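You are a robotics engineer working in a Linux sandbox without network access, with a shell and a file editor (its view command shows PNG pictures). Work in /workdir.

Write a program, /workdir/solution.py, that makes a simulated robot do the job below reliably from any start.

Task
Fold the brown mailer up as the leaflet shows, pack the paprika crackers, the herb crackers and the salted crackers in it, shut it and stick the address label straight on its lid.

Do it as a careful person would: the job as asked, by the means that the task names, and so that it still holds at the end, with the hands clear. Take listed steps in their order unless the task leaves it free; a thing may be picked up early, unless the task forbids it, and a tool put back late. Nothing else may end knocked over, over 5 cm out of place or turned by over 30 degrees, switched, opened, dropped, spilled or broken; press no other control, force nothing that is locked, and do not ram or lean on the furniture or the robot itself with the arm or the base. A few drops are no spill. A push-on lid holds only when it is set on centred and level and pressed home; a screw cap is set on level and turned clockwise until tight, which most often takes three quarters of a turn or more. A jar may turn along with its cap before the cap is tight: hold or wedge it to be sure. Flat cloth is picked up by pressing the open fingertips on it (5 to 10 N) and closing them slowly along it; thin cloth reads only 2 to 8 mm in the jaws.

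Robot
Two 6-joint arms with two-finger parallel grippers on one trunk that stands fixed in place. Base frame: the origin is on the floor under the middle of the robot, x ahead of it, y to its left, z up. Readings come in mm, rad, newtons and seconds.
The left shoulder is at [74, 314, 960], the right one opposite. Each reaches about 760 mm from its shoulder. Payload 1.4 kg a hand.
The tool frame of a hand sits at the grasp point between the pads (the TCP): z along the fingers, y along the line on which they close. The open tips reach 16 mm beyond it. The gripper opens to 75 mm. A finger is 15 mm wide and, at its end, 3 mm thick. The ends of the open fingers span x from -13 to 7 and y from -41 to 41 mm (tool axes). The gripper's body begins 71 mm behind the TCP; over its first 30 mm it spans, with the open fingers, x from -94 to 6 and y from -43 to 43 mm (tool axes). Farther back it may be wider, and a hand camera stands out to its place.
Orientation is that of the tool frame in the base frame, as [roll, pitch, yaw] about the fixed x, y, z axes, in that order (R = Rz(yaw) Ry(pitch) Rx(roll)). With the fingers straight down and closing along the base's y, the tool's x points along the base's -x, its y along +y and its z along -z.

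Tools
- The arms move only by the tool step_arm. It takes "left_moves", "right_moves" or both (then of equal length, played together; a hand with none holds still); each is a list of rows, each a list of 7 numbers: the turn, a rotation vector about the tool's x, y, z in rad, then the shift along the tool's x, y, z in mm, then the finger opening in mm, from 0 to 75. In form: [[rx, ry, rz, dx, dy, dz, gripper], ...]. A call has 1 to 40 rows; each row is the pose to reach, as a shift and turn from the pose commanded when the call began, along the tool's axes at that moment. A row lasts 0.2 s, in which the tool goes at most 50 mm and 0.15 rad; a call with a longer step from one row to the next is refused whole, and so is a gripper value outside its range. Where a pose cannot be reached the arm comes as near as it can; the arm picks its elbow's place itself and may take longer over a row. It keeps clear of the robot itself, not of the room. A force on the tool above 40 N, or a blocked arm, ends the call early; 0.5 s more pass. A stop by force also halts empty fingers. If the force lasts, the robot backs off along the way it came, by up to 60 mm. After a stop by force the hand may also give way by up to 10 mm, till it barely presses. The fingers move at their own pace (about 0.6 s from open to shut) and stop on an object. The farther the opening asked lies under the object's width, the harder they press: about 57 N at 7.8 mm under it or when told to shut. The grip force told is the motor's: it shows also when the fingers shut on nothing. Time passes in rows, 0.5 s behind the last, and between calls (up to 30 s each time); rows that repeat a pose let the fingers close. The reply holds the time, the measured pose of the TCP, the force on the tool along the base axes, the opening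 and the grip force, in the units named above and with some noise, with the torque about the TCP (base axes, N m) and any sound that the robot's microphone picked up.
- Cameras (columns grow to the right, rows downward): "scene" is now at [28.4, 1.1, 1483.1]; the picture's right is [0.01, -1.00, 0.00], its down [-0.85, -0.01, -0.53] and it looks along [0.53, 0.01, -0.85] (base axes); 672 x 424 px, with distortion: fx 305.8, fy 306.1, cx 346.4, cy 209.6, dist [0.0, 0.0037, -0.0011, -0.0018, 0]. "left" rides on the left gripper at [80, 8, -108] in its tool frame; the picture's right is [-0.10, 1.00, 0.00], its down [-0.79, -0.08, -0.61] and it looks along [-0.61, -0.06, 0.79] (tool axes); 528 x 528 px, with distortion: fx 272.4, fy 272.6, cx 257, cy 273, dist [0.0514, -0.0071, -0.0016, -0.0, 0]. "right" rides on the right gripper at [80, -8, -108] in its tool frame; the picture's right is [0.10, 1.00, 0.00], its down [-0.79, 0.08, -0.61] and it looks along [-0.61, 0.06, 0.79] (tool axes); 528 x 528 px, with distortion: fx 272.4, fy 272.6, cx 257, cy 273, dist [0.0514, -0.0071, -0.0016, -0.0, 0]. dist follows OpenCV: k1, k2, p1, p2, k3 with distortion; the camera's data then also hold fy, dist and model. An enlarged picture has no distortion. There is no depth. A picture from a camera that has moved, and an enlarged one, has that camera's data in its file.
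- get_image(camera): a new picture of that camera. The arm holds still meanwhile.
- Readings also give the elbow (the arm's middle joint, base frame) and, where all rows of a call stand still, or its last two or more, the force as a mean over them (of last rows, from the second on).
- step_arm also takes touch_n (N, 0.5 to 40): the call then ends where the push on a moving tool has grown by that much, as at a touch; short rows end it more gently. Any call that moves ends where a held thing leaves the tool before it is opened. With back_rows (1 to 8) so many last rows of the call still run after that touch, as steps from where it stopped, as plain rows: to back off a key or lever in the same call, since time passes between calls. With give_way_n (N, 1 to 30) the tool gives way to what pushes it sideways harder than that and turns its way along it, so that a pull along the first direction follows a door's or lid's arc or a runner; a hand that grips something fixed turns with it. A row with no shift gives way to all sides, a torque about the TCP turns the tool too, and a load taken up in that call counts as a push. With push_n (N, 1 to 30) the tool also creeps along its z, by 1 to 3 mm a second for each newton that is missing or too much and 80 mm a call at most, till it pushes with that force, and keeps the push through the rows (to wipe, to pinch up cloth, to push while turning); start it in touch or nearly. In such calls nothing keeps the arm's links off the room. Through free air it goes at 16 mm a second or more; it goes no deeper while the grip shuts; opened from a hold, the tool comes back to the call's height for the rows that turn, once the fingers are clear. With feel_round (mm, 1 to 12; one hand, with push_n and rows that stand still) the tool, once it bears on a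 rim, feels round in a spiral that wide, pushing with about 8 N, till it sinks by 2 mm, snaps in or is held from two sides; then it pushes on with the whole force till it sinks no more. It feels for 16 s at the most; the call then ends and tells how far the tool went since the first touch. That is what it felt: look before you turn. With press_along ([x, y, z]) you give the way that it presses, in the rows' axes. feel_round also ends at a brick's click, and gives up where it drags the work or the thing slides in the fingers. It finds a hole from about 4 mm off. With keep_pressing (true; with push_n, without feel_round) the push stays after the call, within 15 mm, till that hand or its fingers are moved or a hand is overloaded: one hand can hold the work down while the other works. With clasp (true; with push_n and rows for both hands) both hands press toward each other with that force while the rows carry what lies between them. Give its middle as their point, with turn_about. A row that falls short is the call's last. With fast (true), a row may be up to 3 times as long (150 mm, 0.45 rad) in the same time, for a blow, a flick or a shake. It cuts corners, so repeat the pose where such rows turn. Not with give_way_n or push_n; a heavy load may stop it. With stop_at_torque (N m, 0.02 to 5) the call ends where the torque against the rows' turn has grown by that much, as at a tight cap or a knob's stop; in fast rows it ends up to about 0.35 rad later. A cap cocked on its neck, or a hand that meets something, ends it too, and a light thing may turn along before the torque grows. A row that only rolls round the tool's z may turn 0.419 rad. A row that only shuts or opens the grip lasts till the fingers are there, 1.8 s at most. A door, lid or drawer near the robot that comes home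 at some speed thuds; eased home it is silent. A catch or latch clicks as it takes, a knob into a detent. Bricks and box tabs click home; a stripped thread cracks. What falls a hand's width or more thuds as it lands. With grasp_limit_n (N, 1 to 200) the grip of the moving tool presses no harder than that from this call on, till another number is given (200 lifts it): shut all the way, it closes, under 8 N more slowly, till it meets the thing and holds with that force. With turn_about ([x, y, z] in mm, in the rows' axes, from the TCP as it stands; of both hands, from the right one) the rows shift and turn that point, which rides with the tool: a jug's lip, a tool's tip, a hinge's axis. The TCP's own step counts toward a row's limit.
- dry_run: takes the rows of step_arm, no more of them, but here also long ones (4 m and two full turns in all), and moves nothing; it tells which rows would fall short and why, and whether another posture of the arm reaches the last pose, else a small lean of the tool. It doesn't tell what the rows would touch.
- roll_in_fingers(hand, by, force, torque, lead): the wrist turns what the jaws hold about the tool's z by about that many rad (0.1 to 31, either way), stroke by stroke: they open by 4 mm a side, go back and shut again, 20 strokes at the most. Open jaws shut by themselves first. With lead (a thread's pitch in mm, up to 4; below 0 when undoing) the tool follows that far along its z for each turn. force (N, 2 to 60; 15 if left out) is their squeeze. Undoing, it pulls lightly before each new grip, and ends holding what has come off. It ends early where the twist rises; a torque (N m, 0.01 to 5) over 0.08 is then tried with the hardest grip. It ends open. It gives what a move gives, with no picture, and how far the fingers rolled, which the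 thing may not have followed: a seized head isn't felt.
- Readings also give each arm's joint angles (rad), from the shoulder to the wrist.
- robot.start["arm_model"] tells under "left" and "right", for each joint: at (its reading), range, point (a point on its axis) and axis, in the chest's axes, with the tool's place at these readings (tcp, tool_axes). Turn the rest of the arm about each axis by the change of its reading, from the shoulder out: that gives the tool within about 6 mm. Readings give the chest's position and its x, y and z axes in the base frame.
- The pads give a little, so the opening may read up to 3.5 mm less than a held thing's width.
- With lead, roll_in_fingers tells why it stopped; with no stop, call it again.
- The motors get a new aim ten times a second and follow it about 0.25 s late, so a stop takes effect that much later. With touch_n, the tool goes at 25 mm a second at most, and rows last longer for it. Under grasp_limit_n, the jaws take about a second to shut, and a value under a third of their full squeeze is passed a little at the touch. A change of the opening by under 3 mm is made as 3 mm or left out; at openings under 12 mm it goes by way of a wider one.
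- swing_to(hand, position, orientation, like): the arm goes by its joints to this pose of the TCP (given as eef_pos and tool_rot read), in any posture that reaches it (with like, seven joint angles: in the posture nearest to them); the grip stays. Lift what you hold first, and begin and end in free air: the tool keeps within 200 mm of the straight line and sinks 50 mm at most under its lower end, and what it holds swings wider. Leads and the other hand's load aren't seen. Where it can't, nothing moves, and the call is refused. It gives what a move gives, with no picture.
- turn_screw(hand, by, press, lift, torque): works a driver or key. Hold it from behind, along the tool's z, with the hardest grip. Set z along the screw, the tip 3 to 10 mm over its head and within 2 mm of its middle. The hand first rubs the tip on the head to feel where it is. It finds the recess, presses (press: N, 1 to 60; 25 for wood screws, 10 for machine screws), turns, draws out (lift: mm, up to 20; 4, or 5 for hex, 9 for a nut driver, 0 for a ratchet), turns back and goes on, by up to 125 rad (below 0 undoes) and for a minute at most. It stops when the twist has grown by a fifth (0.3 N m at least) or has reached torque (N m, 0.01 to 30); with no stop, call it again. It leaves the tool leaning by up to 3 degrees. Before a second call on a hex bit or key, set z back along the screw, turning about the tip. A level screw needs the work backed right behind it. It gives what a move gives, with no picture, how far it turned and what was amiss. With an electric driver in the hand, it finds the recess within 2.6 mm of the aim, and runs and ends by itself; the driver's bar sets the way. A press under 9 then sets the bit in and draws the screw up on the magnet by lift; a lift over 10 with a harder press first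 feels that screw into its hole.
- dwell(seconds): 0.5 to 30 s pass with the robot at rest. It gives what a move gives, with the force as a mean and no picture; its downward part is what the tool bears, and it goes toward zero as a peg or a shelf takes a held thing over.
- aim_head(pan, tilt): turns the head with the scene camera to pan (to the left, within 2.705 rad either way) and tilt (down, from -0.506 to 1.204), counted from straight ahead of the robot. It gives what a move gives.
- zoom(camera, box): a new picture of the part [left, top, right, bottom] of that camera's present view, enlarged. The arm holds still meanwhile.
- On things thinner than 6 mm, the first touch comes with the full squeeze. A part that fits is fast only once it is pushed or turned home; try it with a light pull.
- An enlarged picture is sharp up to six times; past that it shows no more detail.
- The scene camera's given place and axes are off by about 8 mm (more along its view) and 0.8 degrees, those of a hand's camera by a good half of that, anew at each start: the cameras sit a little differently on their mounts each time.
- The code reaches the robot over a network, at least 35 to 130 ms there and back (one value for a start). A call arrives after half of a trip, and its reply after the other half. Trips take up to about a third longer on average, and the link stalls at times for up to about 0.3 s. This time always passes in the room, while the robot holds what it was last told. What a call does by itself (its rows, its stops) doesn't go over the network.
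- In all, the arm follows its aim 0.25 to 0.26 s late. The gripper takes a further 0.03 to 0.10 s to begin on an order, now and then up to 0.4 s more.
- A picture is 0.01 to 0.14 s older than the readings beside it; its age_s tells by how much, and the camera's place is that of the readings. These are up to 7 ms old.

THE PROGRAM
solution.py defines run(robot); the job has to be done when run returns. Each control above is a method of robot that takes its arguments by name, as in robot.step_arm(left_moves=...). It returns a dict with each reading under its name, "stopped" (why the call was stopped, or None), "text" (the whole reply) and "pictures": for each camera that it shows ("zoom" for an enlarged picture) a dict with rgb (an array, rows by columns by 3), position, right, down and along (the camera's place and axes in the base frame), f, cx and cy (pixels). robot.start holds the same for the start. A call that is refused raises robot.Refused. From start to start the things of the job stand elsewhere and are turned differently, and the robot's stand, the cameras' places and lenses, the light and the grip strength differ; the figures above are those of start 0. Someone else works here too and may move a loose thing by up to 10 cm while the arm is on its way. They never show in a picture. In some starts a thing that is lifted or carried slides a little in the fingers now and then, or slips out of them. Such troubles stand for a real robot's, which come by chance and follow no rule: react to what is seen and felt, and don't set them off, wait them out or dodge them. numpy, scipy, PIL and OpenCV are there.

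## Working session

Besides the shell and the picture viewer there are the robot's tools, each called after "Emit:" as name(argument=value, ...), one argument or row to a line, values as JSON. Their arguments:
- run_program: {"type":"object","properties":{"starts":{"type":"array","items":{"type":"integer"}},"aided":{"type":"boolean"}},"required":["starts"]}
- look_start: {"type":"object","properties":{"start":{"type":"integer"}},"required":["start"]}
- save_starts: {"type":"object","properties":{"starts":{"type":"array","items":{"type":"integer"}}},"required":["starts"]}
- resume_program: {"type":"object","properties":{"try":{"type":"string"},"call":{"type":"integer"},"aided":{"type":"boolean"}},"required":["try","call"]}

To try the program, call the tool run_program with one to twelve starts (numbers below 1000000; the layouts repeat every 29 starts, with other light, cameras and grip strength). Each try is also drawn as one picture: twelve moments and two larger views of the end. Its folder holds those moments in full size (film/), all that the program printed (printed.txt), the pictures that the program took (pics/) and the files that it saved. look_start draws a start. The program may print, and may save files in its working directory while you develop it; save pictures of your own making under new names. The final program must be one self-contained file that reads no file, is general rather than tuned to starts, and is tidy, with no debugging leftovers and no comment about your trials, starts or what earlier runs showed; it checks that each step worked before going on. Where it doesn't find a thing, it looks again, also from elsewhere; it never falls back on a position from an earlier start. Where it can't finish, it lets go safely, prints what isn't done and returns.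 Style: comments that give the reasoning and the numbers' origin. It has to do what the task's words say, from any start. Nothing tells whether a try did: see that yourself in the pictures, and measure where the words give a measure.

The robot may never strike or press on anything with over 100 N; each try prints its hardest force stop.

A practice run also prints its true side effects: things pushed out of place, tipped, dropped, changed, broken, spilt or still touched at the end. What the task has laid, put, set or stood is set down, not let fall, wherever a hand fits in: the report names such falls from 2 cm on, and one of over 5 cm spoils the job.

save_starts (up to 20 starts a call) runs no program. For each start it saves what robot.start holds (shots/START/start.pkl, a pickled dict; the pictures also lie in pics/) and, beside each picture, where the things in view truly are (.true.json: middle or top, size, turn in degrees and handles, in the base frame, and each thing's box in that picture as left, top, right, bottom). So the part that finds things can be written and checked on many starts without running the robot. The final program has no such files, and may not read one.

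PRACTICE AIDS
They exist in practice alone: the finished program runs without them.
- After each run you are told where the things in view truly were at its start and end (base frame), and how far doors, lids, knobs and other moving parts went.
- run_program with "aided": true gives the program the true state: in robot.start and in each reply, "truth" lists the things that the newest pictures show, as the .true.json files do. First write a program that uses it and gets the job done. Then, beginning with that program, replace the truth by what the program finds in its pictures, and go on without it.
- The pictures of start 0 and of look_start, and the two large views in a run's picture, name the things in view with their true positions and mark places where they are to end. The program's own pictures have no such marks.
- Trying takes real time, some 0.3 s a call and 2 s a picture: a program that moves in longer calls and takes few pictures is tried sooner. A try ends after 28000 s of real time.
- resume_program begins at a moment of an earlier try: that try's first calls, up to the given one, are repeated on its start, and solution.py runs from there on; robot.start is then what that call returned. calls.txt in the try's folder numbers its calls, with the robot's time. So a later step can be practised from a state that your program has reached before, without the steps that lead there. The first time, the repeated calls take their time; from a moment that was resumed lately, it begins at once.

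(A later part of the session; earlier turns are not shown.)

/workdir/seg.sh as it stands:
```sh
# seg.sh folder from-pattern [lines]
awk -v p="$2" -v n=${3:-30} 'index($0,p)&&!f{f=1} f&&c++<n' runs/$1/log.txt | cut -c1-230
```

```bash
cd /workdir; for s in 5 0 1 2 3 4 10 13; do echo "-- $s"; grep -A8 "^carry" runs/083_start$s/log.txt | head -9 | grep -E "carry|LOOK|crease_back x7" | cut -c1-190; done; bash seg.sh 083_start5 "grip_blank" 8
```

```text
-- 5
carry left [ 329.5 -129.2   -0.5] -> [ 390.  -139.2   10. ]
22 35s carry/carry x7 L(159,98,81) e(-27,-3,-9) F(1,-1,0) w2.1 ro=3 lw=21 off(-53,13,-7) tilt 11  
26 41s raise_back/crease_back x7 R(0,-25,3) e(-5,-2,0) F(-4,-1,20) w0.0 L(149,98,69) e(-21,-2,-14) F(0,-1,0) w2.1 ro=0 B=16 lw=31 L=10 off(-49,15,-8) tilt 0  
27 LOOK raise_back/crease_back place err [-50.4   6.1  -7.5] B 24>16 unseen lfe lo lt li rfe ri
-- 0
carry right [369.9  -1.9  -5.9] -> [450.  -11.9 -20. ]
22 34s carry/carry x8 R(159,-98,81) e(-4,0,-3) F(1,1,-1) w2.0 lfe=4 rw=21 off(-15,-1,2) tilt 11  
26 40s raise_back/crease_back x7 L(0,25,3) e(-5,3,-1) F(0,1,15) w0.0 R(149,-98,69) e(-2,0,-6) F(2,1,-4) w2.2 F=1 lfe=1 B=22 L=7 rw=28 off(-9,-1,2) tilt 1  
27 LOOK raise_back/crease_back place err [-9.1  2.1  2.1]  unseen li lw rfe ro rt ri
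-- 1
carry left [327.  -47.3  -3.7] -> [400.  -27.3  30. ]
22 36s carry/carry x13 L(159,98,81) e(-4,1,-1) F(1,0,-1) w2.0 F=0 rfe=3 lw=21 off(-23,12,-4) tilt 11  
26 42s raise_back/crease_back x7 R(0,-25,3) e(-4,-1,2) F(-2,0,15) w0.0 L(149,98,69) e(-2,2,-6) F(1,-2,0) w2.2 B=22 lw=30 L=6 off(-19,13,-5) tilt 1  
27 LOOK raise_back/crease_back place err [-23.2   2.3  -4.7]  unseen lfe lo lt li ri rw
-- 2
carry right [369.6 116.   -2.7] -> [400. 116. -10.]
22 36s carry/carry x5 R(159,-98,81) e(-20,0,-15) F(-1,2,-1) w2.2 lo=2 rw=23 off(-35,-5,2) tilt 10  
26 42s raise_back/crease_back x7 L(0,25,3) e(-8,1,-1) F(-2,0,18) w0.0 R(149,-98,69) e(-16,0,-13) F(0,1,-3) w2.2 B=18 L=10 rw=30 off(-31,-5,4) tilt 0  
27 LOOK raise_back/crease_back place err [-31.4  -0.    4.3] B 24>18 unseen li lw rfe ro rt ri
-- 3
carry left [330.5 -58.7   2.7] -> [420.  -48.7  30. ]
71 110s carry/carry x13 L(159,98,81) e(-2,1,-2) F(2,-1,0) w2.1 F=0 lw=21 L=2 off(-17,2,-1) tilt 11  
75 117s raise_back/crease_back x7 R(0,-25,3) e(-4,0,0) F(-2,0,15) w0.0 L(149,98,69) e(-1,1,-7) F(0,-2,0) w2.1 B=23 lw=30 L=7 off(-12,2,-2) tilt 0  
76 LOOK raise_back/crease_back place err [-11.4  -4.4  -2.3]  unseen lfe lo lt li ri rw
-- 4
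carry right [333.9  44.4 -11.2] -> [390.   74.4 -10. ]
71 111s carry/carry x7 R(159,-98,81) e(-2,1,2) F(-3,0,0) w1.9 lfe=3 rw=21 off(-5,2,-2) tilt 12  
75 116s raise_back/crease_back x7 L(0,25,3) e(-7,2,-1) F(-3,1,21) w0.0 R(149,-98,69) e(1,1,-6) F(2,1,-2) w1.9 B=24 L=8 rw=28 off(-2,1,-1) tilt 0  
76 LOOK raise_back/crease_back place err [-2.   1.8 -1.2]  unseen li lw rfe ro rt ri
-- 10
carry left [291.4  -5.8   3.5] -> [390.  -35.8  35. ]
71 111s carry/carry x13 L(159,98,81) e(-3,1,-1) F(1,-1,1) w2.0 F=0 lw=22 L=2 off(-10,0,1) tilt 11  
75 117s raise_back/crease_back x7 R(0,-25,3) e(-6,2,0) F(-3,0,19) w0.0 L(149,98,69) e(-2,1,-5) F(0,-2,-1) w2.0 B=25 lw=29 L=6 off(-6,-1,0) tilt 0  
76 LOOK raise_back/crease_back place err [-4.2 -4.1 -0.5]  unseen lfe lo lt li ri rw
-- 13
carry left [383.4 -88.1   4.3] -> [430.  -78.1  25. ]
71 105s carry/carry x10 L(159,98,81) e(-3,2,-2) F(2,-1,-1) w2.0 rfe=3 lw=22 off(-10,-1,0) tilt 11  
75 110s raise_back/crease_back x7 R(0,-25,3) e(-4,-2,0) F(-2,0,16) w0.0 L(149,98,69) e(-1,1,-7) F(0,-3,-3) w2.0 F=1 B=25 L=5 lw=29 off(-4,-1,-1) tilt 0  
76 LOOK raise_back/crease_back place err [-2.6 -2.8 -0.7]  unseen lfe lo lt li ri rw
16 22s grip_blank/move x8 L(156,149,120) e(2,1,0) F(-3,0,0) w60.1 off(0,0,0) tilt 0  
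17 24s grip_blank/move x12 R(-98,-30,43) e(-2,0,0) F(0,0,0) w0.0   
18 26s raise_back/grip_blank x3 R(-98,-30,11) e(-2,0,-1) F(0,-1,1) w0.0   
19 28s raise_back/grip_blank x7 R(-96,-30,-16) e(-2,-1,-1) F(-1,0,1) w0.0 off(-5,0,0) tilt 22  
20 30s raise_back/grip_blank x6 L(152,98,89) e(1,-2,-1) F(-1,1,1) w2.1 F=-4 lw=27 off(-9,-1,-1) tilt 22  
21 32s raise_back/grip_blank x5 R(-98,-30,63) e(2,2,2) F(1,1,-1) w0.0 F=-1 off(-9,-1,-1) tilt 20  
carry left [ 329.5 -129.2   -0.5] -> [ 390.  -139.2   10. ]
22 35s carry/carry x7 L(159,98,81) e(-27,-3,-9) F(1,-1,0) w2.1 ro=3 lw=21 off(-53,13,-7) tilt 11  
```

```bash
cd /workdir; for s in 0 1 2 3 4 10 13; do echo "-- $s"; grep -E "lift_flap x(2|9|4) " runs/083_start$s/log.txt | head -9| grep -E "x2 |-?198,9" | cut -c1-170; done; bash seg.sh 083_start10 "153 LOOK" 22 | cut -c1-200 | tail -21
```

```text
-- 0
97 203s raise_flap/lift_flap x2 R(-60,-55,43) e(0,-1,-2) F(-1,0,1) w2.4 ro=8 off(-1,-3,0) tilt 10  
98 206s raise_flap/lift_flap x9 L(0,198,9) e(0,-1,-1) F(0,1,1) w0.0   
113 237s raise_flap/lift_flap x2 L(-63,50,43) e(1,1,-1) F(1,0,0) w2.2 lo=29 off(-3,3,-1) tilt 10  
114 239s raise_flap/lift_flap x9 R(0,-198,9) e(-1,1,0) F(0,-1,-1) w0.0   
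-- 1
109 239s raise_flap/lift_flap x2 L(-58,53,43) e(0,1,0) F(-1,0,1) w2.4 lo=8 off(0,2,0) tilt 10  
110 241s raise_flap/lift_flap x9 R(0,-198,9) e(-1,-1,-2) F(-1,0,0) w0.0   
125 272s raise_flap/lift_flap x2 R(-58,-52,43) e(0,-2,-1) F(0,0,-1) w2.3 off(0,-3,0) tilt 11  
126 274s raise_flap/lift_flap x9 L(0,198,9) e(-2,0,-2) F(3,1,-2) w0.0   
-- 2
107 241s raise_flap/lift_flap x2 R(-59,-52,43) e(0,-2,1) F(-3,1,0) w2.5 ro=7 off(0,-1,0) tilt 10  
108 244s raise_flap/lift_flap x9 L(0,198,9) e(0,0,-1) F(0,2,1) w0.0   
123 274s raise_flap/lift_flap x2 L(-60,54,43) e(1,1,0) F(0,-1,0) w2.2 off(0,4,0) tilt 11  
124 277s raise_flap/lift_flap x9 R(0,-198,9) e(-3,0,-4) F(0,1,0) w0.0   
-- 3
156 314s raise_flap/lift_flap x2 L(-61,54,43) e(2,1,1) F(0,-1,1) w2.3 lo=7 off(-1,3,0) tilt 10  
157 316s raise_flap/lift_flap x9 R(0,-198,9) e(1,0,-1) F(-1,-1,2) w0.0   
172 347s raise_flap/lift_flap x2 R(-58,-55,43) e(0,0,2) F(0,2,0) w2.3 off(-1,-4,0) tilt 11  
173 349s raise_flap/lift_flap x9 L(0,198,9) e(0,0,-2) F(2,1,-1) w0.0   
-- 4
156 307s raise_flap/lift_flap x2 R(-61,-54,43) e(1,-2,-1) F(0,1,-2) w2.2 ro=8 off(-1,-3,1) tilt 10  
157 309s raise_flap/lift_flap x9 L(0,198,9) e(-3,1,-2) F(-1,1,0) w0.0   
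172 339s raise_flap/lift_flap x2 L(-60,52,43) e(0,1,0) F(0,-1,0) w2.4 off(0,3,1) tilt 11  
173 342s raise_flap/lift_flap x9 R(0,-198,9) e(-3,0,-3) F(3,0,-1) w0.0   
-- 10
147 288s raise_flap/lift_flap x2 L(-60,50,43) e(0,2,0) F(1,0,0) w2.2 lo=8 off(-1,2,0) tilt 10  
148 290s raise_flap/lift_flap x9 R(0,-198,9) e(12,-19,17) F(3,-10,8) w0.0   
157 308s raise_flap/lift_flap x2 L(-56,51,43) e(-1,2,0) F(-1,0,0) w2.2 lo=8 off(1,2,0) tilt 11  
174 340s raise_flap/lift_flap x2 L(-58,52,43) e(0,1,-1) F(1,-2,-1) w2.2 lo=7 off(2,5,0) tilt 10  
175 342s raise_flap/lift_flap x9 R(0,-198,9) e(14,-35,43) F(-7,-15,19) w0.0   
-- 13
182 361s raise_flap/lift_flap x2 L(-61,53,43) e(0,1,1) F(-3,-1,0) w2.3 lo=8 off(-2,1,0) tilt 11  
183 364s raise_flap/lift_flap x9 R(0,-198,9) e(-1,0,0) F(0,-1,2) w0.0   
198 391s raise_flap/lift_flap x2 R(-61,-53,43) e(1,-2,0) F(1,0,-1) w2.3 off(-1,-4,0) tilt 11  
199 394s raise_flap/lift_flap x9 L(0,198,9) e(-2,1,-3) F(3,0,-2) w0.0   
===== raise the right side call 153 t 298 wall 902 [438.5  -7.5  10.5]
carry left [438.5  -7.5  10.5] -> [430.    2.5 -30. ]
154 305s carry/carry x15 L(-57,38,31) e(-2,2,-1) F(-2,0,0) w2.2 off(-1,-7,0) tilt 1  
155 LOOK raise_flap/lift_flap place err [-4.6 -5.1 -0.5]  unseen L T lw rt ri rw
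156 307s lift_flap/move x9 R(0,-250,80) e(-2,-2,-1) F(0,0,1) w0.0 off(0,0,0) tilt 1  
157 308s raise_flap/lift_flap x2 L(-56,51,43) e(-1,2,0) F(-1,0,0) w2.2 lo=8 off(1,2,0) tilt 11  
158 309s raise_flap/lift_flap x9 R(-3,-251,74) e(0,0,0) F(1,0,1) w0.0    right hand out of reach, approached as far as the arm can
TROUBLE raise the right side the arm was stopped: a pose is out of reach
160 311s recover/let_go x7 L(-62,92,89) e(-1,0,-5) F(0,0,0) w26.4 F=78 lo=0 off(3,7,1) tilt 0  
161 313s recover/let_go x6 R(-18,-294,113) e(0,0,-3) F(0,3,0) w24.0   
162 318s park/move x19 L(-219,324,339) e(1,4,-8) F(1,0,0) w26.4   
164 321s park/move x8 R(170,-345,341) e(0,0,-6) F(-1,-1,-2) w24.0   
166 LOOK _run_code/recover place err [6.  4.1 1. ] rt 0>22 unseen F B lbe lo lt lw rfe ro
===== raise the right side call 166 t 321 wall 966 [431.4   1.4 -29.5]
167 LOOK hold_front/take_front place err [0. 0. 0.]  unseen F B lbe lo lt lw rfe ro
168 326s take/move x18 L(-63,70,74) e(-1,-1,-1) F(0,-1,-1) w44.4 off(0,0,0) tilt 0  
169 328s take_front/take x7 L(-59,45,31) e(-2,0,-4) F(-1,0,1) w2.2 F=85 off(-3,1,0) tilt 0  
170 329s hold_front/take_front x1 L(-59,45,31) e(-2,-1,-3) F(2,1,0) w2.2   
carry left [431.4   1.4 -29.5] -> [430.   -8.6  10. ]
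171 336s carry/carry x15 L(-59,45,31) e(-2,-1,0) F(1,-1,0) w2.2   
172 LOOK raise_flap/lift_flap place err [-1.5 -1.  -0.5]  unseen L T lw rt ri rw
```

```bash
cd /workdir; cat ld.py fake.py ed.py; grep gauge runs/083_start10/log.txt | cut -c1-300; tail -3 runs/083_start4/calls.txt | cut -c1-200; grep -n "19[12] " runs/083_start4/calls.txt | cut -c1-400 | head -3
```

```text
import pickle,glob,time,sys,os
for f in sorted(glob.glob('/workdir/m/[a-w]_*.py')): exec(compile(open(f).read(),f,'exec'))
np.set_printoptions(precision=1,suppress=True,linewidth=190)
STARTS=[0,1,2,3,4,5,6,7,8,10,13,14]
def cal(s): return pickle.load(open(f'/workdir/runs/079_start{s}/cal.pkl','rb'))
def pic(o): return list(o['reply']['pictures'].values())[0]
def mont(ims,cols,name='a'):
    h=max(i.shape[0] for i in ims); w=max(i.shape[1] for i in ims); ims=[np.pad(i if i.ndim==3 else np.dstack([i]*3),((0,h-i.shape[0]),(0,w-i.shape[1]),(0,0))) for i in ims]
    ims+=[0*ims[0]]*(-len(ims)%cols); cv2.imwrite(f'/workdir/pics/{name}.png',np.vstack([np.hstack(ims[i:i+cols]) for i in range(0,len(ims),cols)])[...,::-1].astype(np.uint8))
def loads(path):
    with open(path,'rb') as f:
        while True:
            try: yield pickle.load(f)
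            except EOFError: return
exec(open('ld.py').read())
import json,traceback
EDGE=dict(zip(range(15),[335,285,335,285,285,285,335,285,235,335,235,285,285,335,335]))
LAB=[(492,-350,-90),(424,-404,-94),(420,-218,-96),(426,-414,-91),(426,-313,-87),(442,-450,-90),(455,-264,-96),(401,-464,-95),(392,-450,-90),(443,-384,-73),(378,-371,-82),(411,-412,-89),(386,-326,-77),(481,-458,-88),(422,-237,-91)]
BL=[(451,-2,13),(408,-48,-3),(477,116,8),(434,-57,4),(426,41,-11),(450,-120,0),(477,101,15),(409,-101,22),(393,-52,4),(451,20,-8),(350,-6,4),(387,-7,13),(426,37,7),(455,-81,-6),(468,118,5)]
class R0:
    Refused=KeyError
    def __init__(s,k): s.start=pickle.load(open(f'shots/{k}/start.pkl','rb'))
_cheap=cheapest
class Fake(Job):
    def setup(s,k):
        T=json.load(open(glob.glob(f'shots/{k}/pics/*scene*.true.json')[0])); T=T if isinstance(T,list) else T.get('things',T)
        s.bx={t['name'].split()[0]:np.array([*t['centre'][:2],744,t['yaw']]) for t in T if 'crackers' in t['name']}
        s.place=np.array(BL[k],float); s.edge_x=EDGE[k]; s.lab=np.array(LAB[k])+[0,0,90.]; s.eyes=True; s.t=0; s.out=[]; s.mm=0; s.progress=1
        d=s.bx['salted']-s.bx['paprika']; s.things['tray']=Block(np.r_[s.bx['herb'][:2],751],rot(Z,np.degrees(np.arctan2(d[1],d[0]))),TRAY/2); s.locate_feeder(s.lab)
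        s.things['leaflet']=Block(np.array([(s.card()@s.axes.T+s.origin)[:,0].max()+145,s.place[1],890]),np.eye(3),np.array([100,240,150]))
        for h,a in s.arms.items(): a.rest_at(park_joints(a.side),75)
        s.lead=choose_lead(s)
    def look(s,*d): s.t+=.7
    def expect_grip(s,*a): s.heard+='click'
    def expect_at(s,*a): pass
    def find_box(s,n): return s.bx[n]
    def find_box_below(s,n,b): return b
    def find_label(s): return s.lab
    def carry(s,*a): super().carry(*a); s.out.append('->(%d,%d,%d)'%tuple(s.place))
    def joints_for(s,h,w):
        try: q=super().joints_for(h,w)
        except Trouble: s.note('REACH',0); return s.arms[h].row.q
        e=np.degrees(norm(log_rot(s.arms[h].pose(q)[1]@(s.axes@w.R).T)))
        if e>3: s.note('limit',-e)
        return q
    def note(s,what,v):
        f=[x.name for x in traceback.extract_stack() if x.filename[-10:] in('g_walls.py','h_sides.py','/i_pack.py') and x.name not in('take','let_go','bring','bring_and','<lambda>','bear','work')]
        k=what+'@'+(f[-1] if f else '?'); s.worst[k]=min(s.worst.get(k,99),v)
    def send(s,rows,opt):
        s.heard+='click'; n=len(next(iter(rows.values()))); s.t+=.2*n+.6; B={}
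        for h,a in s.arms.items():
            r=rows.get(h,[a.row]*n); B[h]=a.balls(np.array([x.q for x in r]),[x.opening for x in r]); a.row=r[-1]
            if h in rows:
                for k,bl in dict(s.things,trunk=TRUNK).items():
                    g=(block_gap(B[h],bl)-RADII).min()
                    if g<(15 if k=='trunk' else 4) and not (k=='tray' and len(s.rolled)==2) : s.note(k,g)
                g=(np.where(NEAR_TIP,99,block_gap(B[h],Block(np.array([s.edge_x+400,0,700]),np.eye(3),np.array([400,900,40]))))-RADII).min()
                if g<3: s.note('table',g)
        g=arms_gap(B['left'],B['right']).min()
        if g<3: s.note('arms',g)
_pull=pull_closer
def pull_closer(job,box): _pull(job,box); box[0]-=np.clip(box[0]-535,40,130)-14; job.out.append('PULL')
def cheapest(job,r,p):
    x=_cheap(job,r,p); job.cost=x[1]; return x
_bp=best_place
def best_place(job,work,places=None):
    x=_bp(job,work,places)
    if x[1]>60:
        r=Rehearsal(job); work(r); pl=x[0]; A=rot(Z,pl[2]); O=np.r_[pl[:2],740]; o=[]; BB={}
        for h in SIDE:
            idx=[i for i,m in enumerate(r.moments) if h in m]; W=[r.moments[i][h] for i in idx]
            if not W: continue
            q,room=job.arms[h].solve(O+np.array([w.P for w in W])@A.T,A@np.array([w.R for w in W])); i=room.argmin(); m=np.minimum(q[i]-LOWEST,HIGHEST-q[i])
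            if room[i]<.2: o.append('%s:j%s=%.2f@%d/%d'%(h[0],m.argmin() if m.min()<=room[i]+1e-6 else 'E',room[i],idx[i],len(r.moments)))
            B=job.arms[h].balls(q,[w.opening for w in W]); BB[h]=dict(zip(idx,B))
            for k,bl in dict(job.things,trunk=TRUNK).items():
                g=(block_gap(B,bl)-RADII).min(1)
                if g.min()<14: o.append('%s:%s=%d@%d'%(h[0],k,g.min(),idx[g.argmin()]))
        if len(BB)==2:
            g={i:arms_gap(BB['left'][i],BB['right'][i]) for i in BB['left'] if i in BB['right']}
            if g and min(g.values())<5: o.append('arms=%d@%d'%(min(g.values()),min(g,key=g.get)))
        for ang in (job.angles,r.angles):
          for k,bl in job.things.items():
            g=block_gap(card_points(ang)@A.T+O,bl).min()
            if g<10: o.append('card:%s=%d'%(k,g))
        job.out.append('[%d %s]'%(x[1],' '.join(dict.fromkeys(o))))
    return x
for k in (range(15) if len(sys.argv)<2 else map(int,sys.argv[1:])):
    j=Fake(R0(k)); j.setup(k); print('== layout',k,BL[k],'edge',EDGE[k],'label',LAB[k]); c0=time.process_time()
    for it in range(22):
        if j.progress>=len(j.steps()): break
        name,work,_=j.steps()[j.progress]; j.worst={}; j.out=[]; t=j.t; c=time.process_time(); work(j); j.progress+=bool(j.steps()[j.progress][2])
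        if j.out or j.worst: print('  %-12s %3ds+%2d'%(' '.join(w[:5] for w in name.split() if w!='the')[:16],j.t-t,time.process_time()-c),*j.out,*['%s=%d'%x for x in j.worst.items()])
    print('  total %d s + cpu %d'%(j.t,time.process_time()-c0))
def sub(f,a,b):
    s=open(f).read(); assert s.count(a)==1,(f,a,s.count(a)); open(f,'w').write(s.replace(a,b))
def between(f,a,b,new):
    s=open(f).read(); i=s.index(a); j=s.index(b,i) if b else len(s); open(f,'w').write(s[:i]+new+s[j:])
A,B,C,V,E,F,G,H,I,J,K,D=['m/'+n+'.py' for n in 'a_geom b_mailer c_motion d_vision e_calib f_plan g_walls h_sides i_pack j_track k_job x_dev'.split()]
gauge [350.  -6.   4.] [342.4  -4.4   4.5] table 740.7390901463505 228.0 {'leaflet': array([766.9,  -4.4, 890.7]), 'tray': array([406. , 321. , 751.7]), 'feeder': array([ 398.6, -365.1,  778.2])}
208 411.0 s zoom
209 411.1 s zoom
210 411.1 s zoom
191:191 383.5 s step_arm
192:192 385.3 s step_arm
```

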